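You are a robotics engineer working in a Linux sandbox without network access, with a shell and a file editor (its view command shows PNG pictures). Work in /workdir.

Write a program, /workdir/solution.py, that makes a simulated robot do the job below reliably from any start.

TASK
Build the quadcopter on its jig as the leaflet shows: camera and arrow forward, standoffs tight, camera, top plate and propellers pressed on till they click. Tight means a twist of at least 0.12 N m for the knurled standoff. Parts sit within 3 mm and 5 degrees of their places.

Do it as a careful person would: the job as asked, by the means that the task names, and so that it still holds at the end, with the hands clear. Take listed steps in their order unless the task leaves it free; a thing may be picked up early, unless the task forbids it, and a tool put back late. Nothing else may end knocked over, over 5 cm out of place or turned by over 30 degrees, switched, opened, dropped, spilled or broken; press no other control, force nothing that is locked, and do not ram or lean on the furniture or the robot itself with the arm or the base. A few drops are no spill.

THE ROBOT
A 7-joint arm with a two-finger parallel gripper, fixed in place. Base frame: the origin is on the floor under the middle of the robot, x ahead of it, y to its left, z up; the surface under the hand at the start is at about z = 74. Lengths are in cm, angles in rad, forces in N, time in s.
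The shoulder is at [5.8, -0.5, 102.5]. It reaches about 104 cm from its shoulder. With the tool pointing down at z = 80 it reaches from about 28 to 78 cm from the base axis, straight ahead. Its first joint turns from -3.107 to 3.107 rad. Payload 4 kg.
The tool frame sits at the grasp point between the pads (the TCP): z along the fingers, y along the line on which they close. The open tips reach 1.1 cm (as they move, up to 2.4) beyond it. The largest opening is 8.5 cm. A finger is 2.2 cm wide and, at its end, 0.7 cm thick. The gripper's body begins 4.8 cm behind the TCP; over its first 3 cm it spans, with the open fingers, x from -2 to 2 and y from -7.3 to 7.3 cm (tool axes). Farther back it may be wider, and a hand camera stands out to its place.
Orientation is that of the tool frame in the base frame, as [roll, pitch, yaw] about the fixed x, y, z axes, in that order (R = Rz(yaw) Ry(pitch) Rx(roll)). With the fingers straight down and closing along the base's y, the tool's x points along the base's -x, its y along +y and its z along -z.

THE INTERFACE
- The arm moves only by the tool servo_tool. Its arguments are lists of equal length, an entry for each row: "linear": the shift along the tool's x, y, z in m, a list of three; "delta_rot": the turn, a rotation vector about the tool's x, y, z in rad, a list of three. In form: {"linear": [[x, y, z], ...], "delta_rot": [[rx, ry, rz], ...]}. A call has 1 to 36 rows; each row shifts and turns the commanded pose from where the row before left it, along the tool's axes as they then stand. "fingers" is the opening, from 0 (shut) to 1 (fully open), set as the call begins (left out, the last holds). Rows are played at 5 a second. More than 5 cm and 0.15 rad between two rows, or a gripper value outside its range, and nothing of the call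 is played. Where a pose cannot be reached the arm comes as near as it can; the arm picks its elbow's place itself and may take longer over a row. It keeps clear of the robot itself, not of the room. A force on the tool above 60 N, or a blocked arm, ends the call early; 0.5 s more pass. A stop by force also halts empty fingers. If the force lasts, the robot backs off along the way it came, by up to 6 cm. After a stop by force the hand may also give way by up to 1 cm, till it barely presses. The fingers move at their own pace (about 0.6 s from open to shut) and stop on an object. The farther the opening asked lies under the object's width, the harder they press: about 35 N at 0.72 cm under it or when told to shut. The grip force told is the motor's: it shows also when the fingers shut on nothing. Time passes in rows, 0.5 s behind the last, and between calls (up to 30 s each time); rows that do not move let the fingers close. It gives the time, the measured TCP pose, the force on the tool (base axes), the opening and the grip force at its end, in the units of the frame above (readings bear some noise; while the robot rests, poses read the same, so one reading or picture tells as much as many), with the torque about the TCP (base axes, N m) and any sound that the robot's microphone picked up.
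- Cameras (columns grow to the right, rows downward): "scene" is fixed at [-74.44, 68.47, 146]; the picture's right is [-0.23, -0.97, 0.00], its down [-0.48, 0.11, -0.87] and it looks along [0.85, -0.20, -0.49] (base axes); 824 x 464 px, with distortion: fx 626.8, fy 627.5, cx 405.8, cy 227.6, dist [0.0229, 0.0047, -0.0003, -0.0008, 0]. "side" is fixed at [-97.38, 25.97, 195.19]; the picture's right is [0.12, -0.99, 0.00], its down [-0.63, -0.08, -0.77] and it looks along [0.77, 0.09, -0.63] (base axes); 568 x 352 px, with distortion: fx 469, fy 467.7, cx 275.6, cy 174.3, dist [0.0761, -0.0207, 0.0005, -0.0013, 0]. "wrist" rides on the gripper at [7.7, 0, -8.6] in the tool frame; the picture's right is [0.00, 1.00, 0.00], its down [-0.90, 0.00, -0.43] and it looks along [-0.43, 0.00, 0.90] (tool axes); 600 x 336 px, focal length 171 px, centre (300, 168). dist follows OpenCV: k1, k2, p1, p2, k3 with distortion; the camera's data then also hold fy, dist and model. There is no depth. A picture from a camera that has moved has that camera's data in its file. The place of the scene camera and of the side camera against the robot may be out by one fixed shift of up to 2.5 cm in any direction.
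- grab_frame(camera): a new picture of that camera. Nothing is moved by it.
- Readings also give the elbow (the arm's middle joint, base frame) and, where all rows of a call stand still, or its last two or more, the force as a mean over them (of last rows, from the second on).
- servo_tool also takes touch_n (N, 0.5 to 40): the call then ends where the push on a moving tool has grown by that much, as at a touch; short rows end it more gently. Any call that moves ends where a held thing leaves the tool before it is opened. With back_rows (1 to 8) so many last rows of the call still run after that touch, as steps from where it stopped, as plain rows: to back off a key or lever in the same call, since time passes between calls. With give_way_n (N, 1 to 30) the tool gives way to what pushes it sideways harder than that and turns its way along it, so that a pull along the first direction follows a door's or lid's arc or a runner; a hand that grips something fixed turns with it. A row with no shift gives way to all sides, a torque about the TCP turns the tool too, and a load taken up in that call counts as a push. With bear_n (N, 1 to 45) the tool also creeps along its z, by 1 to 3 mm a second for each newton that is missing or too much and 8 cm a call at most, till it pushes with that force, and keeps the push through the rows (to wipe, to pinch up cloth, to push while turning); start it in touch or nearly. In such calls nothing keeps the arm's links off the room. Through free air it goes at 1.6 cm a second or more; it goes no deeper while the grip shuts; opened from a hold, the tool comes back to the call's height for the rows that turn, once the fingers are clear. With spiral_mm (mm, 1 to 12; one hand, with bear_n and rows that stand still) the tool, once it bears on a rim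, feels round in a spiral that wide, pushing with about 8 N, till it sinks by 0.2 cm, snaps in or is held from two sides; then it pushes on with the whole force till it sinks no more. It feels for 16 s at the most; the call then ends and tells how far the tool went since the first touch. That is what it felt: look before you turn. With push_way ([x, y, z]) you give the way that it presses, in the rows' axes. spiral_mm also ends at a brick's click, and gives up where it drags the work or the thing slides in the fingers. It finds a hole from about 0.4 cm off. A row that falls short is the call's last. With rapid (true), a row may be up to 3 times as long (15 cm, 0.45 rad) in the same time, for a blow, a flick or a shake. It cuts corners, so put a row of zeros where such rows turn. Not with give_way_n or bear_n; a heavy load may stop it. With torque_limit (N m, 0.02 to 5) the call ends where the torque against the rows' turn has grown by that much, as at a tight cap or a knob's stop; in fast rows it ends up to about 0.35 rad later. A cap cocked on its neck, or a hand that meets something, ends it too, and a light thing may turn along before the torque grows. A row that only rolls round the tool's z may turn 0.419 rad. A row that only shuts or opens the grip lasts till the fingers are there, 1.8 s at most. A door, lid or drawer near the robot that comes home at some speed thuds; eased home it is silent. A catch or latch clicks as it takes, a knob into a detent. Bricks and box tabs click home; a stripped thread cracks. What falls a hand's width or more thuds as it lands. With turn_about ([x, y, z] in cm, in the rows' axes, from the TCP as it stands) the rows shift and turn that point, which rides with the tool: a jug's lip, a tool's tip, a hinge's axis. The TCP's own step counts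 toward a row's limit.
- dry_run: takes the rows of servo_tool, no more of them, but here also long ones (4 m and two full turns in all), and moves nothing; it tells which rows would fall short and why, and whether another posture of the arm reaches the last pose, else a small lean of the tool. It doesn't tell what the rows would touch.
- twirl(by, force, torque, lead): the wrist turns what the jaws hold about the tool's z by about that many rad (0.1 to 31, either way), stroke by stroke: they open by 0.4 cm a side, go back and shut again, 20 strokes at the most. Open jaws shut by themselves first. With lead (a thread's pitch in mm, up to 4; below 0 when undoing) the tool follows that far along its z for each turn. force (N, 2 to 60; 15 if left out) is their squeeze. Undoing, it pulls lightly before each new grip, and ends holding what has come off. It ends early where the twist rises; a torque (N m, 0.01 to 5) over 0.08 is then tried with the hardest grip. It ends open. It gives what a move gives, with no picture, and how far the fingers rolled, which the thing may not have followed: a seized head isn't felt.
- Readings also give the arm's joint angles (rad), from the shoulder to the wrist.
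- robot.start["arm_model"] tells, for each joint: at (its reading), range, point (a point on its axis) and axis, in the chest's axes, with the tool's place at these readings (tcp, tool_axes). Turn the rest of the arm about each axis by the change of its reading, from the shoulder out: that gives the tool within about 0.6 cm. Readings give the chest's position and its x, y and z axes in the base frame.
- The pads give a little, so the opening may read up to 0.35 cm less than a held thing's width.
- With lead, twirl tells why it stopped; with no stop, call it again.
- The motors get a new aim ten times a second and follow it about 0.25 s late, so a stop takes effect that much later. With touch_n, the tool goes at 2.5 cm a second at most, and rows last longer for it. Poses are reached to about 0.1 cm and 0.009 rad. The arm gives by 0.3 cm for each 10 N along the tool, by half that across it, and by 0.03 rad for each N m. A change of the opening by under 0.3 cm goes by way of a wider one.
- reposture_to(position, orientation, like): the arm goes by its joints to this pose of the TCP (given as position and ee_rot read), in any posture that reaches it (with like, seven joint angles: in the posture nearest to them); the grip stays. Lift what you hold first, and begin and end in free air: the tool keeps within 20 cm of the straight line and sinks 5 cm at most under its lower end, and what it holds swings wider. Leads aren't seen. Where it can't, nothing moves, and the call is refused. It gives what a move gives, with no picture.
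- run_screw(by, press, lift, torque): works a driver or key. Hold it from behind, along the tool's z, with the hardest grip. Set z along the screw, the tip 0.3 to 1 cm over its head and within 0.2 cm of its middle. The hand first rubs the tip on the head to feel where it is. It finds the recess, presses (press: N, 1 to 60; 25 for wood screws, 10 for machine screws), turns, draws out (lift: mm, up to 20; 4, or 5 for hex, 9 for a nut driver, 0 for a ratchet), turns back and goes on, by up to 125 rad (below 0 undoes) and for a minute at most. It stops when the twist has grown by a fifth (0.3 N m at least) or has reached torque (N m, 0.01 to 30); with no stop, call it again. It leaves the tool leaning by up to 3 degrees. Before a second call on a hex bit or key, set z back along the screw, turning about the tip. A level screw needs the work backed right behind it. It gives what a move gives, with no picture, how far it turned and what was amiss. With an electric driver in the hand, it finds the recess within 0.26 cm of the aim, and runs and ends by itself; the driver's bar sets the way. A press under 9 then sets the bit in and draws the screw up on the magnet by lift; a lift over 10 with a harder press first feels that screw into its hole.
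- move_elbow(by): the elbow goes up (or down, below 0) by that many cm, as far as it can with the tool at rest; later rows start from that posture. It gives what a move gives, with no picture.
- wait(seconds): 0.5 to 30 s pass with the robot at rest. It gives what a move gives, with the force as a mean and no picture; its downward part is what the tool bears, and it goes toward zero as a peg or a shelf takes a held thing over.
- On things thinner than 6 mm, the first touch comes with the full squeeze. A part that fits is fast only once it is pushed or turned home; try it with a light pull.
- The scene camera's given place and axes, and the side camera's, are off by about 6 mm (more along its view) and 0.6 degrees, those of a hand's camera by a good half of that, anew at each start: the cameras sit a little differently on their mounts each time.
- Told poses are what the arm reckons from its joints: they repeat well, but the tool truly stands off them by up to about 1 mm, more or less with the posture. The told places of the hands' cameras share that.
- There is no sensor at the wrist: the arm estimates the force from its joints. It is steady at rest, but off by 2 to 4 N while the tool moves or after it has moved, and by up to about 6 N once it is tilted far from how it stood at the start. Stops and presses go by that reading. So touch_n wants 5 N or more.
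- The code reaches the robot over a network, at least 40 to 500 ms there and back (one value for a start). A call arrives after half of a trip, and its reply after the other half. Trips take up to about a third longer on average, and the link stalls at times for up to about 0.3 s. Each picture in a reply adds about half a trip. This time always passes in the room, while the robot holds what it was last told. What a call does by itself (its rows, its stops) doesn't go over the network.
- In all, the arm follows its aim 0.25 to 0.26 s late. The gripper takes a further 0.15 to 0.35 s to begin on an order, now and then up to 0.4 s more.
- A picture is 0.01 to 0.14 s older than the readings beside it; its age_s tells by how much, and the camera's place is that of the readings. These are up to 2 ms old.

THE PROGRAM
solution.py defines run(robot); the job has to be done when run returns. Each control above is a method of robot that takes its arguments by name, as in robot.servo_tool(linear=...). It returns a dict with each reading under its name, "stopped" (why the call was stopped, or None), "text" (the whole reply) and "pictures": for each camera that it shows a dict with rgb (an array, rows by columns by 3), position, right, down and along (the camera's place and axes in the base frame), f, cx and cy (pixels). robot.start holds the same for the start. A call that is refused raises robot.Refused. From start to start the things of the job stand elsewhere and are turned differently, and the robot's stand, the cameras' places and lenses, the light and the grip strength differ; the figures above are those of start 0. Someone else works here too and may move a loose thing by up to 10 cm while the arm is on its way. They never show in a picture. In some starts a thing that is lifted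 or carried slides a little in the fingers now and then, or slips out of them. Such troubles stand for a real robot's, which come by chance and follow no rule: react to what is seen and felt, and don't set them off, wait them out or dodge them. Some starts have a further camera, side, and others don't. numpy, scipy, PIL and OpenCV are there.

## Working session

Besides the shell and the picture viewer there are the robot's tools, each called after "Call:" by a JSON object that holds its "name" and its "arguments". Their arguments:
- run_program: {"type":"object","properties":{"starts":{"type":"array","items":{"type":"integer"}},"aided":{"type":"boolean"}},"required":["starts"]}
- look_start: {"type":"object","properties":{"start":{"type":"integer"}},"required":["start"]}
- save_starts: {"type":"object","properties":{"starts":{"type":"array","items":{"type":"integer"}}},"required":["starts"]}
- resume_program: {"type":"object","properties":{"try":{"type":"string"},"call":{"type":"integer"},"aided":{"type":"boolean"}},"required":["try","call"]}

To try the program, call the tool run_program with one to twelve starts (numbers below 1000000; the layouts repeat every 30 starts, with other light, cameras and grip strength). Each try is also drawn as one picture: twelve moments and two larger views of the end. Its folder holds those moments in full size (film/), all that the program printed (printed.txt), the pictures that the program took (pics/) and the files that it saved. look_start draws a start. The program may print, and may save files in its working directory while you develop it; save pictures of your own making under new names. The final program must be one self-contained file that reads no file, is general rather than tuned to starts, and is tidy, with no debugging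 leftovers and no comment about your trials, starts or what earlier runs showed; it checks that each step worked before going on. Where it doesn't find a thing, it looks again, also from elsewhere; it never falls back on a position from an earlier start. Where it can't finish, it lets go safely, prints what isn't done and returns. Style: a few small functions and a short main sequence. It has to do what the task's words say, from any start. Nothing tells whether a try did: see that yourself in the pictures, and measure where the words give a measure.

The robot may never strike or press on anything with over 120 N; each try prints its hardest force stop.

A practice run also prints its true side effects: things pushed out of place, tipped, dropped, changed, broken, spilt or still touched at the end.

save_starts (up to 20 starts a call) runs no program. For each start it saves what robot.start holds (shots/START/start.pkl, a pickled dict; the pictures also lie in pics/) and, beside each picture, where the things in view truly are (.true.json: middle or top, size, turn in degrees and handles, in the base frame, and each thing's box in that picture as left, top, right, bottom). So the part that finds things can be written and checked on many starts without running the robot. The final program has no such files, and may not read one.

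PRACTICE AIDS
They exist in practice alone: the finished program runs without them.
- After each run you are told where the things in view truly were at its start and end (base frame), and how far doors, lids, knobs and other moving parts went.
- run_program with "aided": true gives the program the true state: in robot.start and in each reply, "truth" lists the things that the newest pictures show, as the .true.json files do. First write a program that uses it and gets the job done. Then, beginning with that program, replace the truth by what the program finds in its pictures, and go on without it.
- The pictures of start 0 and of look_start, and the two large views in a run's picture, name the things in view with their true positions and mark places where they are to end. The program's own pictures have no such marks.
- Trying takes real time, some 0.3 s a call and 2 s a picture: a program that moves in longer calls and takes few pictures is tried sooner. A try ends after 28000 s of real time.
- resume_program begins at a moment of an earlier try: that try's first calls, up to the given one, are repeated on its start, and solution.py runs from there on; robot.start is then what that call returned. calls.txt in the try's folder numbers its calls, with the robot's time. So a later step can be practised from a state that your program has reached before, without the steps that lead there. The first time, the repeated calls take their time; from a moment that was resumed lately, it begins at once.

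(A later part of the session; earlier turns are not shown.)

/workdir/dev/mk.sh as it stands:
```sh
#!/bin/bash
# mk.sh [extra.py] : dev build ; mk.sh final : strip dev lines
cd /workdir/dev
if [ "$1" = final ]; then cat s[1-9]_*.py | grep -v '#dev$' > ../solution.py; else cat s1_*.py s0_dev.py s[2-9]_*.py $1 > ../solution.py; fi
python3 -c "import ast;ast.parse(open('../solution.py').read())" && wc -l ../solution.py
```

Call:
{"name": "run_program", "arguments": {"starts": [30,31,33,34,35,36,37,39,44,45,47,49]}}

```text
start 30: the program ran to its end; ended at 1892 s after 790 calls; force stops 0; side effects: none; picture: runs/024_start30/film.png
truly, at the start (base frame, cm): studded bottom plate middle [68.4, 33.1, 77.7], turned -45.0 degrees; red motor arm middle [35.2, 20.6, 75.2], turned -43.0 degrees; blue motor arm middle [26.8, 53.1, 76.9], turned 77.0 degrees; red motor arm middle [18.3, 78.5, 75.6], turned 56.0 degrees; blue motor arm middle [45.1, 48.5, 76.2], turned 10.0 degrees; clamp plate middle [63.9, 11.3, 76.1], turned 77.0 degrees; blue speed controller board middle [54.5, 21.4, 75.6], turned -45.0 degrees; green flight controller board middle [61.4, 13.1, 75.0], turned -59.0 degrees; knurled standoff middle [22.0, 63.6, 75.6], turned 86.0 degrees; knurled standoff middle [45.5, 75.2, 75.6], turned -13.0 degrees; knurled standoff middle [40.8, 57.5, 75.6], turned 144.0 degrees; knurled standoff middle [24.2, 69.0, 74.7], turned 1.0 degrees; orange nose camera middle [40.7, 26.8, 75.1], turned 58.0 degrees; antenna top plate middle [84.4, 4.6, 74.9], turned 16.0 degrees; red propeller middle [6.7, 56.2, 74.8], turned 70.0 degrees; blue propeller middle [50.7, 33.2, 75.4], turned -11.0 degrees
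truly, at the end (base frame, cm): studded bottom plate middle [47.2, 40.2, 79.0], turned -136.0 degrees; red motor arm middle [55.7, 40.3, 78.4], turned 1.0 degrees; blue motor arm middle [47.2, 31.7, 78.4], turned -90.0 degrees; red motor arm middle [38.7, 40.1, 78.4], turned -179.0 degrees; blue motor arm middle [47.3, 48.7, 78.4], turned 89.0 degrees; clamp plate middle [46.4, 39.3, 78.4], turned -46.0 degrees; blue speed controller board middle [47.6, 40.5, 78.0], turned -46.0 degrees; green flight controller board middle [47.3, 40.2, 78.8], turned -46.0 degrees; knurled standoff middle [51.7, 40.1, 79.1], turned -86.0 degrees; knurled standoff middle [42.7, 40.2, 79.1], turned 139.0 degrees; knurled standoff middle [47.2, 35.7, 79.1], turned -75.0 degrees; knurled standoff middle [47.3, 44.7, 79.1], turned 71.0 degrees; orange nose camera middle [42.9, 35.9, 78.7], turned -47.0 degrees; antenna top plate middle [47.2, 40.2, 81.7], turned 134.0 degrees; red propeller middle [33.2, 40.0, 80.0], turned 0.0 degrees; blue propeller middle [47.3, 26.1, 80.0], turned -91.0 degrees
built 18 t 1892 cpu 94

start 31: the program ran to its end; ended at 1809 s after 673 calls; force stops 0; side effects: none; picture: runs/024_start31/film.png
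truly, at the start (base frame, cm): studded bottom plate middle [80.3, 12.8, 77.9], turned 131.0 degrees; red motor arm middle [30.3, 44.3, 77.1], turned 163.0 degrees; blue motor arm middle [35.1, 50.3, 77.1], turned 135.0 degrees; red motor arm middle [35.0, 25.2, 75.6], turned 133.0 degrees; blue motor arm middle [48.2, 33.5, 76.2], turned -163.0 degrees; clamp plate middle [68.6, 2.0, 76.6], turned 167.0 degrees; blue speed controller board middle [58.1, 10.8, 75.6], turned -45.0 degrees; green flight controller board middle [64.2, 4.8, 75.9], turned -32.0 degrees; knurled standoff middle [50.5, 48.5, 75.6], turned -80.0 degrees; knurled standoff middle [35.2, 57.1, 76.1], turned 34.0 degrees; knurled standoff middle [21.2, 64.7, 75.6], turned -20.0 degrees; knurled standoff middle [30.4, 72.6, 75.6], turned -42.0 degrees; orange nose camera middle [53.9, 6.9, 75.1], turned 24.0 degrees; antenna top plate middle [70.1, -5.3, 74.9], turned -1.0 degrees; red propeller middle [9.0, 56.2, 74.8], turned -124.0 degrees; blue propeller middle [45.3, 12.0, 74.9], turned -15.0 degrees
truly, at the end (base frame, cm): studded bottom plate middle [50.8, 29.6, 79.0], turned 135.0 degrees; red motor arm middle [42.3, 29.6, 78.4], turned -179.0 degrees; blue motor arm middle [50.8, 21.1, 78.4], turned -89.0 degrees; red motor arm middle [59.3, 29.6, 78.4], turned 1.0 degrees; blue motor arm middle [50.8, 38.1, 78.4], turned 90.0 degrees; clamp plate middle [49.9, 28.7, 78.4], turned -45.0 degrees; blue speed controller board middle [51.1, 29.9, 78.0], turned -45.0 degrees; green flight controller board middle [50.8, 29.6, 78.8], turned -45.0 degrees; knurled standoff middle [50.7, 25.1, 79.1], turned 146.0 degrees; knurled standoff middle [55.3, 29.6, 79.1], turned -128.0 degrees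; knurled standoff middle [50.8, 34.1, 79.1], turned 22.0 degrees; knurled standoff middle [46.3, 29.6, 79.1], turned -135.0 degrees; orange nose camera middle [46.4, 25.2, 78.8], turned -45.0 degrees; antenna top plate middle [50.8, 29.6, 81.7], turned -45.0 degrees; red propeller middle [36.8, 29.5, 80.0], turned 179.0 degrees; blue propeller middle [50.7, 43.6, 80.0], turned 90.0 degrees
built 18 t 1808 cpu 82

start 33: the program ran to its end; ended at 1622 s after 665 calls; force stops 0; side effects: none; picture: runs/024_start33/film.png
truly, at the start (base frame, cm): studded bottom plate middle [68.1, 14.6, 77.6], turned 57.0 degrees; red motor arm middle [56.9, 29.4, 76.2], turned -150.0 degrees; blue motor arm middle [20.8, 71.3, 75.6], turned -75.0 degrees; red motor arm middle [44.1, 32.8, 76.2], turned 87.0 degrees; blue motor arm middle [39.2, 70.5, 75.6], turned 143.0 degrees; clamp plate middle [78.6, 7.9, 75.4], turned -44.0 degrees; blue speed controller board middle [60.9, 13.7, 75.6], turned -41.0 degrees; green flight controller board middle [66.4, 8.4, 75.6], turned -44.0 degrees; knurled standoff middle [23.8, 42.5, 75.6], turned 36.0 degrees; knurled standoff middle [18.3, 47.5, 75.6], turned 38.0 degrees; knurled standoff middle [31.9, 61.2, 75.6], turned 130.0 degrees; knurled standoff middle [46.7, 45.9, 75.6], turned 163.0 degrees; orange nose camera middle [92.1, 12.8, 75.1], turned -66.0 degrees; antenna top plate middle [73.5, -6.0, 74.9], turned -159.0 degrees; red propeller middle [12.0, 56.9, 74.8], turned 57.0 degrees; blue propeller middle [46.7, 14.1, 75.9], turned -45.0 degrees
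truly, at the end (base frame, cm): studded bottom plate middle [54.3, 33.1, 79.0], turned 44.0 degrees; red motor arm middle [45.8, 33.1, 78.4], turned -180.0 degrees; blue motor arm middle [54.3, 41.6, 78.4], turned 90.0 degrees; red motor arm middle [62.7, 33.2, 78.4], turned 1.0 degrees; blue motor arm middle [54.4, 24.6, 78.4], turned -89.0 degrees; clamp plate middle [53.4, 32.2, 78.4], turned -46.0 degrees; blue speed controller board middle [54.6, 33.4, 78.0], turned -46.0 degrees; green flight controller board middle [54.3, 33.1, 78.8], turned -46.0 degrees; knurled standoff middle [58.8, 33.0, 79.1], turned -67.0 degrees; knurled standoff middle [49.8, 33.1, 79.1], turned 61.0 degrees; knurled standoff middle [54.3, 37.6, 79.1], turned -40.0 degrees; knurled standoff middle [54.2, 28.6, 79.1], turned 113.0 degrees; orange nose camera middle [49.9, 28.8, 78.7], turned -46.0 degrees; antenna top plate middle [54.3, 33.1, 81.7], turned 134.0 degrees; red propeller middle [40.3, 33.1, 80.0], turned 0.0 degrees; blue propeller middle [54.5, 19.1, 80.0], turned -90.0 degrees
built 18 t 1622 cpu 81

start 34: the program ran to its end; ended at 1604 s after 644 calls; force stops 0; side effects: none; picture: runs/024_start34/film.png
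truly, at the start (base frame, cm): studded bottom plate middle [39.5, -32.5, 77.7], turned -7.0 degrees; red motor arm middle [52.4, -10.3, 76.2], turned 179.0 degrees; blue motor arm middle [50.3, -20.3, 76.2], turned -21.0 degrees; red motor arm middle [38.1, 23.5, 75.6], turned 89.0 degrees; blue motor arm middle [57.8, 11.5, 77.1], turned -78.0 degrees; clamp plate middle [45.4, -65.1, 75.3], turned -127.0 degrees; blue speed controller board middle [43.7, -33.2, 76.1], turned -90.0 degrees; green flight controller board middle [52.0, -34.8, 74.4], turned -112.0 degrees; knurled standoff middle [53.8, 27.4, 75.6], turned 165.0 degrees; knurled standoff middle [36.6, 10.9, 75.6], turned 41.0 degrees; knurled standoff middle [73.2, 16.7, 75.6], turned 59.0 degrees; knurled standoff middle [46.4, 31.9, 75.6], turned -121.0 degrees; orange nose camera middle [37.1, -49.7, 75.1], turned 157.0 degrees; antenna top plate middle [50.7, -61.1, 74.9], turned -134.0 degrees; red propeller middle [37.9, -7.5, 74.8], turned 95.0 degrees; blue propeller middle [33.0, -23.0, 75.9], turned -90.0 degrees
truly, at the end (base frame, cm): studded bottom plate middle [51.8, -15.0, 79.0], turned -1.0 degrees; red motor arm middle [45.9, -9.0, 78.4], turned 135.0 degrees; blue motor arm middle [57.9, -9.0, 78.4], turned 45.0 degrees; red motor arm middle [57.8, -21.0, 78.4], turned -45.0 degrees; blue motor arm middle [45.8, -20.9, 78.4], turned -136.0 degrees; clamp plate middle [50.5, -15.0, 78.4], turned -91.0 degrees; blue speed controller board middle [52.2, -15.0, 78.0], turned -91.0 degrees; green flight controller board middle [51.8, -15.0, 78.8], turned -91.0 degrees; knurled standoff middle [55.0, -11.9, 79.1], turned 33.0 degrees; knurled standoff middle [48.6, -18.1, 79.1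], turned 179.0 degrees; knurled standoff middle [54.9, -18.2, 79.1], turned -143.0 degrees; knurled standoff middle [48.7, -11.8, 79.1], turned 110.0 degrees; orange nose camera middle [45.6, -14.9, 78.8], turned -91.0 degrees; antenna top plate middle [51.8, -15.0, 81.7], turned 180.0 degrees; red propeller middle [61.7, -24.9, 80.0], turned -46.0 degrees; blue propeller middle [61.8, -5.1, 80.0], turned 45.0 degrees
built 18 t 1604 cpu 81

start 35: the program ran to its end; ended at 4504 s after 2355 calls; force stops 0; side effects: none; picture: runs/024_start35/film.png
truly, at the start (base frame, cm): studded bottom plate middle [78.6, 22.8, 77.4], turned 159.0 degrees; red motor arm middle [28.2, 50.2, 77.1], turned -52.0 degrees; blue motor arm middle [30.1, 60.7, 77.3], turned 147.0 degrees; red motor arm middle [41.5, 47.8, 75.6], turned -134.0 degrees; blue motor arm middle [36.7, 66.6, 77.1], turned -67.0 degrees; clamp plate middle [70.4, 9.6, 75.8], turned -80.0 degrees; blue speed controller board middle [58.7, 17.9, 75.6], turned -47.0 degrees; green flight controller board middle [65.9, 10.4, 74.8], turned -41.0 degrees; knurled standoff middle [19.5, 48.1, 75.6], turned 70.0 degrees; knurled standoff middle [11.3, 60.4, 75.6], turned -47.0 degrees; knurled standoff middle [11.3, 46.9, 75.6], turned 80.0 degrees; knurled standoff middle [46.2, 58.2, 75.6], turned 3.0 degrees; orange nose camera middle [44.0, 24.3, 75.1], turned 142.0 degrees; antenna top plate middle [66.5, 0.2, 74.9], turned -28.0 degrees; red propeller middle [30.1, 38.3, 74.8], turned 147.0 degrees; blue propeller middle [40.6, 14.0, 74.8], turned -31.0 degrees
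truly, at the end (base frame, cm): studded bottom plate middle [50.8, 36.6, 79.0], turned 44.0 degrees; red motor arm middle [42.3, 36.7, 78.4], turned 180.0 degrees; blue motor arm middle [50.7, 28.2, 78.4], turned -91.0 degrees; red motor arm middle [59.2, 36.6, 78.4], turned -1.0 degrees; blue motor arm middle [50.8, 45.1, 78.4], turned 90.0 degrees; clamp plate middle [49.9, 35.7, 78.4], turned -46.0 degrees; blue speed controller board middle [58.7, 17.9, 75.6], turned -47.0 degrees; green flight controller board middle [65.9, 10.4, 74.8], turned -41.0 degrees; knurled standoff middle [55.3, 36.6, 79.1], turned -131.0 degrees; knurled standoff middle [50.8, 41.1, 79.1], turned 111.0 degrees; knurled standoff middle [39.4, 38.2, 76.2], turned 3.0 degrees; knurled standoff middle [50.7, 32.1, 79.1], turned 156.0 degrees; orange nose camera middle [44.0, 24.3, 75.1], turned 142.0 degrees; antenna top plate middle [66.5, 0.2, 74.9], turned -28.0 degrees; red propeller middle [30.1, 38.3, 74.8], turned 147.0 degrees; blue propeller middle [40.6, 14.0, 74.8], turned -31.0 degrees
Not fitted: standoff, camera, speed controller, flight controller, top plate, blue propeller, red propeller, blue propeller, red propeller
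built 9 t 4504 cpu 976

start 36: the program ran to its end; ended at 1769 s after 692 calls; force stops 0; side effects: none; picture: runs/024_start36/film.png
truly, at the start (base frame, cm): studded bottom plate middle [83.9, 6.4, 76.4], turned 121.0 degrees; red motor arm middle [45.1, 35.2, 76.2], turned -84.0 degrees; blue motor arm middle [58.4, 41.6, 76.2], turned 84.0 degrees; red motor arm middle [32.9, 55.3, 76.1], turned -145.0 degrees; blue motor arm middle [38.4, 66.4, 76.9], turned -64.0 degrees; clamp plate middle [70.1, -6.6, 76.2], turned 2.0 degrees; blue speed controller board middle [57.3, 17.3, 75.6], turned -42.0 degrees; green flight controller board middle [62.6, 12.2, 75.6], turned -47.0 degrees; knurled standoff middle [23.5, 77.0, 75.6], turned 160.0 degrees; knurled standoff middle [9.8, 54.0, 75.6], turned 91.0 degrees; knurled standoff middle [48.5, 59.5, 75.6], turned 33.0 degrees; knurled standoff middle [29.4, 36.4, 75.6], turned -56.0 degrees; orange nose camera middle [57.5, 4.7, 75.1], turned -71.0 degrees; antenna top plate middle [74.1, -8.6, 74.9], turned -86.0 degrees; red propeller middle [22.2, 46.7, 75.2], turned 163.0 degrees; blue propeller middle [46.7, 10.9, 74.8], turned 129.0 degrees
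truly, at the end (base frame, cm): studded bottom plate middle [50.8, 36.6, 79.0], turned 45.0 degrees; red motor arm middle [42.3, 36.6, 78.4], turned -180.0 degrees; blue motor arm middle [50.8, 28.2, 78.4], turned -90.0 degrees; red motor arm middle [59.3, 36.6, 78.4], turned 0.0 degrees; blue motor arm middle [50.8, 45.2, 78.4], turned 90.0 degrees; clamp plate middle [49.9, 35.7, 78.4], turned -46.0 degrees; blue speed controller board middle [51.1, 36.9, 78.0], turned -45.0 degrees; green flight controller board middle [50.8, 36.6, 78.8], turned -45.0 degrees; knurled standoff middle [46.3, 36.7, 79.1], turned 52.0 degrees; knurled standoff middle [55.3, 36.6, 79.1], turned -130.0 degrees; knurled standoff middle [50.8, 41.1, 79.1], turned 49.0 degrees; knurled standoff middle [50.7, 32.1, 79.1], turned 19.0 degrees; orange nose camera middle [46.4, 32.3, 78.7], turned -46.0 degrees; antenna top plate middle [50.8, 36.6, 81.7], turned -45.0 degrees; red propeller middle [36.8, 36.6, 80.0], turned 0.0 degrees; blue propeller middle [50.9, 50.7, 80.0], turned 89.0 degrees
built 18 t 1769 cpu 80

start 37: the program ran to its end; ended at 2207 s after 914 calls; force stops 0; side effects: none; picture: runs/024_start37/film.png
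truly, at the start (base frame, cm): studded bottom plate middle [46.9, 32.6, 77.7], turned -170.0 degrees; red motor arm middle [27.7, 65.4, 77.3], turned -41.0 degrees; blue motor arm middle [14.8, 83.9, 75.6], turned -140.0 degrees; red motor arm middle [22.3, 59.9, 77.3], turned -52.0 degrees; blue motor arm middle [29.7, 70.9, 77.1], turned 136.0 degrees; clamp plate middle [49.8, 50.1, 75.7], turned -47.0 degrees; blue speed controller board middle [46.7, 27.8, 75.8], turned -44.0 degrees; green flight controller board middle [60.0, 23.6, 74.4], turned -57.0 degrees; knurled standoff middle [15.9, 38.2, 75.6], turned -6.0 degrees; knurled standoff middle [31.3, 78.2, 75.6], turned -49.0 degrees; knurled standoff middle [1.4, 61.5, 75.6], turned -154.0 degrees; knurled standoff middle [36.2, 75.8, 75.6], turned -96.0 degrees; orange nose camera middle [53.5, 14.4, 75.1], turned -128.0 degrees; antenna top plate middle [63.8, 5.1, 74.9], turned 10.0 degrees; red propeller middle [9.2, 59.7, 74.8], turned -39.0 degrees; blue propeller middle [32.7, 50.3, 75.4], turned 40.0 degrees
truly, at the end (base frame, cm): studded bottom plate middle [40.2, 47.2, 79.0], turned 44.0 degrees; red motor arm middle [31.7, 47.2, 78.4], turned -179.0 degrees; blue motor arm middle [40.2, 55.7, 78.4], turned 90.0 degrees; red motor arm middle [48.6, 47.3, 78.4], turned 1.0 degrees; blue motor arm middle [40.2, 38.8, 78.4], turned -89.0 degrees; clamp plate middle [39.3, 46.4, 78.4], turned -46.0 degrees; blue speed controller board middle [40.5, 47.5, 78.0], turned -47.0 degrees; green flight controller board middle [40.2, 47.3, 78.8], turned -46.0 degrees; knurled standoff middle [40.1, 42.7, 79.1], turned -49.0 degrees; knurled standoff middle [40.3, 51.7, 79.1], turned 22.0 degrees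; knurled standoff middle [35.7, 47.3, 79.1], turned 19.0 degrees; knurled standoff middle [44.7, 47.1, 79.1], turned 139.0 degrees; orange nose camera middle [35.8, 43.0, 78.7], turned -47.0 degrees; antenna top plate middle [40.2, 47.2, 81.7], turned -46.0 degrees; red propeller middle [26.2, 47.1, 80.0], turned 0.0 degrees; blue propeller middle [40.3, 33.2, 79.9], turned -89.0 degrees
built 18 t 2206 cpu 133

start 39: the program ran to its end; ended at 706 s after 357 calls; force stops 0; side effects: none; picture: runs/024_start39/film.png
truly, at the start (base frame, cm): studded bottom plate middle [63.0, 16.2, 76.7], turned 72.0 degrees; red motor arm middle [25.3, 72.8, 75.6], turned 112.0 degrees; blue motor arm middle [53.2, 37.6, 76.2], turned 151.0 degrees; red motor arm middle [26.8, 54.2, 76.9], turned -76.0 degrees; blue motor arm middle [34.8, 59.3, 77.1], turned -35.0 degrees; clamp plate middle [84.8, 12.8, 75.4], turned -74.0 degrees; blue speed controller board middle [54.3, 14.0, 75.6], turned -41.0 degrees; green flight controller board middle [59.8, 8.7, 75.6], turned -41.0 degrees; knurled standoff middle [15.7, 72.6, 75.6], turned -159.0 degrees; knurled standoff middle [26.8, 32.7, 75.6], turned -53.0 degrees; knurled standoff middle [40.7, 69.2, 75.6], turned 33.0 degrees; knurled standoff middle [29.3, 42.0, 75.6], turned 21.0 degrees; orange nose camera middle [64.6, -6.6, 75.1], turned -53.0 degrees; antenna top plate middle [71.9, 2.4, 74.9], turned 59.0 degrees; red propeller middle [6.4, 58.8, 74.8], turned 36.0 degrees; blue propeller middle [36.8, 17.2, 75.4], turned -33.0 degrees
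truly, at the end (base frame, cm): studded bottom plate middle [47.3, 33.1, 78.9], turned 135.0 degrees; red motor arm middle [38.8, 33.1, 78.4], turned -180.0 degrees; blue motor arm middle [47.3, 41.6, 78.4], turned 90.0 degrees; red motor arm middle [55.7, 33.1, 78.4], turned 0.0 degrees; blue motor arm middle [47.3, 24.6, 78.4], turned -90.0 degrees; clamp plate middle [46.4, 32.2, 78.4], turned -45.0 degrees; blue speed controller board middle [54.3, 14.0, 75.6], turned -41.0 degrees; green flight controller board middle [59.8, 8.7, 75.6], turned -41.0 degrees; knurled standoff middle [15.7, 72.6, 75.6], turned -159.0 degrees; knurled standoff middle [26.8, 32.7, 75.6], turned -53.0 degrees; knurled standoff middle [40.7, 69.2, 75.6], turned 33.0 degrees; knurled standoff middle [29.3, 42.0, 75.6], turned 21.0 degrees; orange nose camera middle [64.6, -6.6, 75.1], turned -53.0 degrees; antenna top plate middle [71.9, 2.4, 74.9], turned 59.0 degrees; red propeller middle [6.4, 58.8, 74.8], turned 36.0 degrees; blue propeller middle [36.8, 17.2, 75.4], turned -33.0 degrees
Not fitted: clamp plate, standoff, standoff, standoff, standoff, camera, speed controller, flight controller, top plate, blue propeller, red propeller, blue propeller, red propeller
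built 5 t 705 cpu 115

start 44: the program ran to its end; ended at 1780 s after 677 calls; force stops 0; side effects: none; picture: runs/024_start44/film.png
truly, at the start (base frame, cm): studded bottom plate middle [48.2, -22.4, 76.7], turned -146.0 degrees; red motor arm middle [52.0, 5.5, 76.2], turned 145.0 degrees; blue motor arm middle [51.5, -13.4, 75.8], turned 0.0 degrees; red motor arm middle [44.3, 28.6, 76.1], turned 7.0 degrees; blue motor arm middle [50.4, 18.1, 75.2], turned -175.0 degrees; clamp plate middle [61.7, -32.3, 76.3], turned 92.0 degrees; blue speed controller board middle [43.8, -18.3, 75.6], turned -88.0 degrees; green flight controller board middle [43.6, -25.9, 75.6], turned -88.0 degrees; knurled standoff middle [34.4, 44.9, 75.6], turned 163.0 degrees; knurled standoff middle [43.5, 50.2, 75.6], turned 98.0 degrees; knurled standoff middle [62.7, 37.8, 75.6], turned 133.0 degrees; knurled standoff middle [69.9, 39.9, 75.6], turned -17.0 degrees; orange nose camera middle [49.0, -42.5, 75.1], turned 65.0 degrees; antenna top plate middle [62.7, -45.1, 74.9], turned 1.0 degrees; red propeller middle [31.2, 11.8, 75.1], turned 87.0 degrees; blue propeller middle [33.4, 2.9, 75.3], turned 176.0 degrees
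truly, at the end (base frame, cm): studded bottom plate middle [51.8, 0.0, 79.0], turned 180.0 degrees; red motor arm middle [45.7, 5.9, 78.4], turned 137.0 degrees; blue motor arm middle [45.9, -6.0, 78.4], turned -134.0 degrees; red motor arm middle [57.8, -5.9, 78.4], turned -44.0 degrees; blue motor arm middle [57.8, 6.0, 78.4], turned 45.0 degrees; clamp plate middle [50.5, 0.0, 78.4], turned -90.0 degrees; blue speed controller board middle [52.2, 0.0, 78.0], turned -90.0 degrees; green flight controller board middle [51.8, 0.0, 78.8], turned -90.0 degrees; knurled standoff middle [55.0, 3.2, 79.1], turned 68.0 degrees; knurled standoff middle [48.6, 3.2, 79.1], turned 134.0 degrees; knurled standoff middle [48.6, -3.1, 79.1], turned -163.0 degrees; knurled standoff middle [54.9, -3.2, 79.1], turned 21.0 degrees; orange nose camera middle [45.6, 0.0, 78.7], turned -90.0 degrees; antenna top plate middle [51.8, 0.0, 81.7], turned 90.0 degrees; red propeller middle [61.8, -9.8, 80.0], turned -47.0 degrees; blue propeller middle [42.0, -10.0, 80.0], turned -135.0 degrees
built 18 t 1780 cpu 84

start 45: the program ran to its end; ended at 1713 s after 678 calls; force stops 0; side effects: none; picture: runs/024_start45/film.png
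truly, at the start (base frame, cm): studded bottom plate middle [67.2, 5.6, 76.4], turned -52.0 degrees; red motor arm middle [20.7, 47.7, 75.6], turned -47.0 degrees; blue motor arm middle [27.6, 58.8, 77.1], turned 144.0 degrees; red motor arm middle [16.9, 73.7, 75.9], turned -174.0 degrees; blue motor arm middle [33.4, 33.6, 76.2], turned 31.0 degrees; clamp plate middle [74.1, 26.5, 75.6], turned 72.0 degrees; blue speed controller board middle [54.5, 21.4, 75.6], turned -45.0 degrees; green flight controller board middle [63.9, 18.4, 74.4], turned -59.0 degrees; knurled standoff middle [27.8, 71.8, 75.6], turned 128.0 degrees; knurled standoff middle [32.8, 49.5, 75.6], turned 64.0 degrees; knurled standoff middle [18.5, 38.1, 75.6], turned -177.0 degrees; knurled standoff middle [38.3, 54.0, 75.6], turned -124.0 degrees; orange nose camera middle [66.4, 36.9, 75.1], turned 156.0 degrees; antenna top plate middle [88.3, 11.1, 74.9], turned 133.0 degrees; red propeller middle [10.0, 50.5, 74.8], turned -38.0 degrees; blue propeller middle [42.5, 18.6, 75.3], turned -98.0 degrees
truly, at the end (base frame, cm): studded bottom plate middle [47.2, 40.1, 79.0], turned -45.0 degrees; red motor arm middle [55.7, 40.2, 78.4], turned 1.0 degrees; blue motor arm middle [47.3, 31.7, 78.4], turned -89.0 degrees; red motor arm middle [38.8, 40.1, 78.4], turned -180.0 degrees; blue motor arm middle [47.2, 48.6, 78.4], turned 90.0 degrees; clamp plate middle [46.3, 39.2, 78.4], turned -46.0 degrees; blue speed controller board middle [47.6, 40.4, 78.0], turned -46.0 degrees; green flight controller board middle [47.3, 40.1, 78.8], turned -46.0 degrees; knurled standoff middle [42.7, 40.2, 79.1], turned 1.0 degrees; knurled standoff middle [51.7, 40.1, 79.1], turned -106.0 degrees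; knurled standoff middle [47.2, 44.6, 79.1], turned 157.0 degrees; knurled standoff middle [47.2, 35.6, 79.1], turned -144.0 degrees; orange nose camera middle [42.8, 35.8, 78.7], turned -46.0 degrees; antenna top plate middle [47.2, 40.1, 81.7], turned 134.0 degrees; red propeller middle [33.2, 40.1, 80.0], turned -180.0 degrees; blue propeller middle [47.3, 26.2, 80.0], turned -90.0 degrees
built 18 t 1713 cpu 78

start 47: the program ran to its end; ended at 1791 s after 785 calls; force stops 0; side effects: none; picture: runs/024_start47/film.png
truly, at the start (base frame, cm): studded bottom plate middle [64.7, 13.0, 77.4], turned 138.0 degrees; red motor arm middle [19.0, 77.9, 75.6], turned 35.0 degrees; blue motor arm middle [27.3, 58.5, 77.1], turned 134.0 degrees; red motor arm middle [39.2, 46.6, 76.2], turned -75.0 degrees; blue motor arm middle [47.0, 51.2, 76.2], turned -49.0 degrees; clamp plate middle [70.4, 29.9, 76.7], turned -47.0 degrees; blue speed controller board middle [54.2, 20.3, 75.6], turned -44.0 degrees; green flight controller board middle [59.9, 15.4, 75.8], turned -39.0 degrees; knurled standoff middle [33.8, 79.3, 75.6], turned -136.0 degrees; knurled standoff middle [11.4, 68.9, 75.6], turned -49.0 degrees; knurled standoff middle [12.1, 54.4, 75.6], turned -19.0 degrees; knurled standoff middle [50.8, 59.8, 75.6], turned -108.0 degrees; orange nose camera middle [55.7, 2.4, 75.1], turned -111.0 degrees; antenna top plate middle [68.1, 0.6, 74.9], turned 41.0 degrees; red propeller middle [27.1, 43.1, 74.9], turned 134.0 degrees; blue propeller middle [52.5, 33.4, 75.4], turned -110.0 degrees
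truly, at the end (base frame, cm): studded bottom plate middle [47.2, 40.2, 79.0], turned -136.0 degrees; red motor arm middle [38.8, 40.2, 78.4], turned -180.0 degrees; blue motor arm middle [47.3, 31.7, 78.4], turned -89.0 degrees; red motor arm middle [55.7, 40.2, 78.4], turned 1.0 degrees; blue motor arm middle [47.3, 48.7, 78.4], turned 90.0 degrees; clamp plate middle [46.3, 39.2, 78.4], turned -46.0 degrees; blue speed controller board middle [47.5, 40.4, 78.0], turned -46.0 degrees; green flight controller board middle [47.2, 40.1, 78.8], turned -46.0 degrees; knurled standoff middle [42.7, 40.2, 79.1], turned -176.0 degrees; knurled standoff middle [47.3, 44.7, 79.1], turned -15.0 degrees; knurled standoff middle [51.7, 40.1, 79.1], turned -171.0 degrees; knurled standoff middle [47.2, 35.7, 79.1], turned -98.0 degrees; orange nose camera middle [42.8, 35.8, 78.7], turned -47.0 degrees; antenna top plate middle [47.2, 40.2, 81.7], turned -136.0 degrees; red propeller middle [33.3, 40.2, 80.0], turned -180.0 degrees; blue propeller middle [47.4, 26.1, 80.0], turned -91.0 degrees
built 18 t 1791 cpu 89

start 49: the program ran to its end; ended at 1851 s after 719 calls; force stops 0; side effects: none; picture: runs/024_start49/film.png
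truly, at the start (base frame, cm): studded bottom plate middle [48.5, -25.7, 76.7], turned -29.0 degrees; red motor arm middle [42.4, 23.4, 76.1], turned 176.0 degrees; blue motor arm middle [57.2, 37.1, 75.8], turned -5.0 degrees; red motor arm middle [55.5, -8.2, 76.2], turned -101.0 degrees; blue motor arm middle [56.4, 21.1, 77.1], turned 97.0 degrees; clamp plate middle [64.3, -34.3, 75.4], turned -56.0 degrees; blue speed controller board middle [44.4, -23.2, 75.8], turned -89.0 degrees; green flight controller board middle [43.1, -30.0, 75.6], turned -93.0 degrees; knurled standoff middle [43.3, 10.6, 75.6], turned 35.0 degrees; knurled standoff middle [66.4, 12.8, 75.6], turned 117.0 degrees; knurled standoff middle [57.9, 49.4, 75.6], turned 79.0 degrees; knurled standoff middle [30.8, 31.9, 75.6], turned 104.0 degrees; orange nose camera middle [63.4, -23.1, 75.1], turned -61.0 degrees; antenna top plate middle [74.9, -36.5, 74.9], turned 173.0 degrees; red propeller middle [41.5, -2.9, 75.4], turned 127.0 degrees; blue propeller middle [33.0, -13.0, 75.9], turned -90.0 degrees
truly, at the end (base frame, cm): studded bottom plate middle [51.8, -5.0, 79.0], turned -1.0 degrees; red motor arm middle [57.8, -11.0, 78.4], turned -45.0 degrees; blue motor arm middle [57.9, 0.9, 78.4], turned 44.0 degrees; red motor arm middle [45.8, 1.0, 78.4], turned 136.0 degrees; blue motor arm middle [45.8, -10.9, 78.4], turned -135.0 degrees; clamp plate middle [50.6, -5.0, 78.4], turned -91.0 degrees; blue speed controller board middle [52.3, -5.0, 78.0], turned -91.0 degrees; green flight controller board middle [51.9, -5.0, 78.8], turned -91.0 degrees; knurled standoff middle [48.6, -8.1, 79.1], turned -88.0 degrees; knurled standoff middle [55.0, -8.2, 79.1], turned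 6.0 degrees; knurled standoff middle [48.7, -1.8, 79.1], turned -116.0 degrees; knurled standoff middle [55.0, -1.8, 79.1], turned 29.0 degrees; orange nose camera middle [45.7, -4.9, 78.7], turned -91.0 degrees; antenna top plate middle [51.8, -5.0, 81.7], turned 89.0 degrees; red propeller middle [41.8, 4.8, 80.0], turned 135.0 degrees; blue propeller middle [41.9, -14.9, 80.0], turned -136.0 degrees
built 18 t 1851 cpu 89
```

```bash
cd /workdir/dev
n=$(grep -n "== clamp" ../runs/024_start39/log.txt | cut -d: -f1); sed -n "$n,\$p" ../runs/024_start39/log.txt | grep -v joints | cut -c1-190 | head -50; grep -H "STOP\|!!\|way out\|refused\|shove" ../runs/024_start*/log.txt | grep -v start35 | cut -c9-200
```

```text
[66] == clamp plate t 389 cpu 43
[69]  fit clamp plate (-13.3 41.5 0.19 y-29 t3) sup 0.84 
[69]  plan direct at 5.7 -0.0 2.8 w 2.6 lean 10 cost 1.74
[70]  hover col 0.94 sup 0.69 n 275
[70]  fit clamp plate (-13.3 41.5 0.18 y-29 t3) sup 0.81 
[70]  shut 2.58 of 2.60 [ 3. -1.  2.]
[71]  held [0.1 -0.1 -0.2 0.1 0.0 0.0] sup 0.95 w 2.58 
[72]  held [-0.0 -0.0 0.1 -0.1 0.1 -0.0] sup 0.94 w 2.58 
[72]  down [0.9 0.6 9.3 0.1 -0.1 -0.0] [ 1. -1.  4.] stopped in row 16: TOUCH
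[72] !! the part sticks on its way down 
[75] look round [7. 0. 1.] [('blue p', 0.7), ('red pr', 0.74), ('stando', 0.71)]
[78] look round [7. 0. 1.] [('blue p', 0.7), ('red pr', 0.74), ('stando', 0.7)]
[81] look round [7. 0. 1.] [('blue p', 0.71), ('red pr', 0.76), ('stando', 0.68)]
[84] look round [ 1. 23.  2.] [('blue p', 0.69), ('speed ', 0.58), ('camera', 0.69), ('flight', 0.38), ('top pl', 0.67)]
[87] look round [-12.  41.   1.] [('top pl', 0.74)]
[102] leaflet (-19.1 -1.9 0.00 y-1 t0) missing [('clamp plate', 1)] weak []
[105] look round [10. 25.  1.] [('speed ', 0.62), ('blue p', 0.64), ('flight', 0.51), ('camera', 0.73), ('top pl', 0.81)]
[108] look round [-12.  25.   1.] [('top pl', 0.72)]
[111] look round [10. 50.  1.] [('camera', 0.59), ('top pl', 0.62)]
[114] look round [-12.  50.   1.] [('top pl', 0.72)]
[117] look round [10.  0.  1.] [('blue p', 0.64), ('stando', 0.66)]
[120] look round [-12.   0.   1.] [('red pr', 0.55)]
[123] look round [ 10. -25.   1.] [('stando', 0.69), ('stando', 0.7)]
[126] look round [-12. -25.   1.] [('red pr', 0.63), ('stando', 0.72)]
[129] look round [ 10. -50.   1.] [('red pr', 0.61), ('stando', 0.62)]
[132] look round [-12. -50.   1.] [('stando', 0.62)]
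024_start30/log.txt:[164]   STOP [ 0. -1.  2.] the tool went since the first touch: [-0.14, -0.2, -0.39] / heard: snap / stopped in row 3: it sank and bears again, or is held from two sides t 
024_start31/log.txt:[169]   STOP [-14.  -6.  35.]  t 1685.1
024_start31/log.txt:[177]  way out [[0.0, 0.0, 1.0], [-2.5, 2.5, 0.0]]
024_start33/log.txt:[129]   STOP [-1.  0.  2.] the tool went since the first touch: [-0.04, -0.18, -1.9] / stopped in row 3: it sank and bears again, or is held from two sides t 1373.3
024_start33/log.txt:[136]   STOP [-1.  1.  1.] the tool went since the first touch: [0.03, -0.17, -1.17] / stopped in row 3: it sank and bears again, or is held from two sides t 1408.3
024_start34/log.txt:[52] !! the part has moved 
024_start37/log.txt:[46] !! no way to take the part 
024_start37/log.txt:[112] !! the part sticks on its way down 
024_start37/log.txt:[153] !! the part sticks on its way down 
024_start39/log.txt:[72] !! the part sticks on its way down 
024_start44/log.txt:[125]   STOP [-2. -1.  0.] the tool went since the first touch: [-0.02, 0.15, -0.52] / stopped in row 3: it sank and bears again, or is held from two sides t 1418.3
024_start44/log.txt:[125]   STOP [-1. -1.  3.] the tool went since the first touch: [-0.26, 0.02, -0.24] / stopped in row 3: it sank and bears again, or is held from two sides t 1435.0
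024_start44/log.txt:[149]   STOP [-0. -2. -2.] the tool went since the first touch: [-0.15, 0.15, -0.61] / heard: snap / stopped in row 3: it sank and bears again, or is held from two sides t 
024_start44/log.txt:[172]   STOP [-2. -1. -0.] the tool went since the first touch: [-0.07, 0.02, -0.89] / heard: snap / stopped in row 3: it sank and bears again, or is held from two sides t 
024_start45/log.txt:[128]   STOP [0. 1. 2.] the tool went since the first touch: [-0.07, -0.15, -0.37] / heard: snap / stopped in row 3: it sank and bears again, or is held from two sides t 13
024_start47/log.txt:[123]   STOP [ 2. -0. -2.] stopped in row 17: the held thing left the tool t 1160.9
024_start47/log.txt:[123] !! the part slipped out stopped in row 17: the held thing left the tool
```

```bash
cd /workdir/dev && mkdir -p bak24 && cp s*.py mk.sh bak24/ && ls; ls /workdir/runs | tail -15; wc -l s*.py
```

```text
ba.py
bak14
bak17
bak21
bak22
bak24
callno.py
dims.pkl
dims.py
drops.py
e.py
e1.py
e2.py
e3.py
e4.py
e5.py
ed.py
ev.py
he22.npy
lib.py
mk.sh
pm.py
s0_dev.py
s1_shapes.py
s2_parts.py
s3_sight.py
s4_hand.py
s5_find.py
s6_search.py
s7_plan.py
s8_act.py
s9_main.py
sm.py
t.py
t1.py
tcase.py
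tdet.py
tex.py
tfake.py
th.py
th2.py
tplan.py
tsv.py
tv.py
tv2.py
u.py
x2.py
x_base.py
x_drop.py
x_gym.py
x_handles.py
x_post.py
x_probe.py
x_reach.py
x_res.py
x_unf.py
022_start8
022_start9
023_start9
024_start30
024_start31
024_start33
024_start34
024_start35
024_start36
024_start37
024_start39
024_start44
024_start45
024_start47
024_start49
    42 s0_dev.py
   181 s1_shapes.py
   236 s2_parts.py
   246 s3_sight.py
   119 s4_hand.py
   101 s5_find.py
   230 s6_search.py
   340 s7_plan.py
   447 s8_act.py
    98 s9_main.py
    13 sm.py
  2053 total
```

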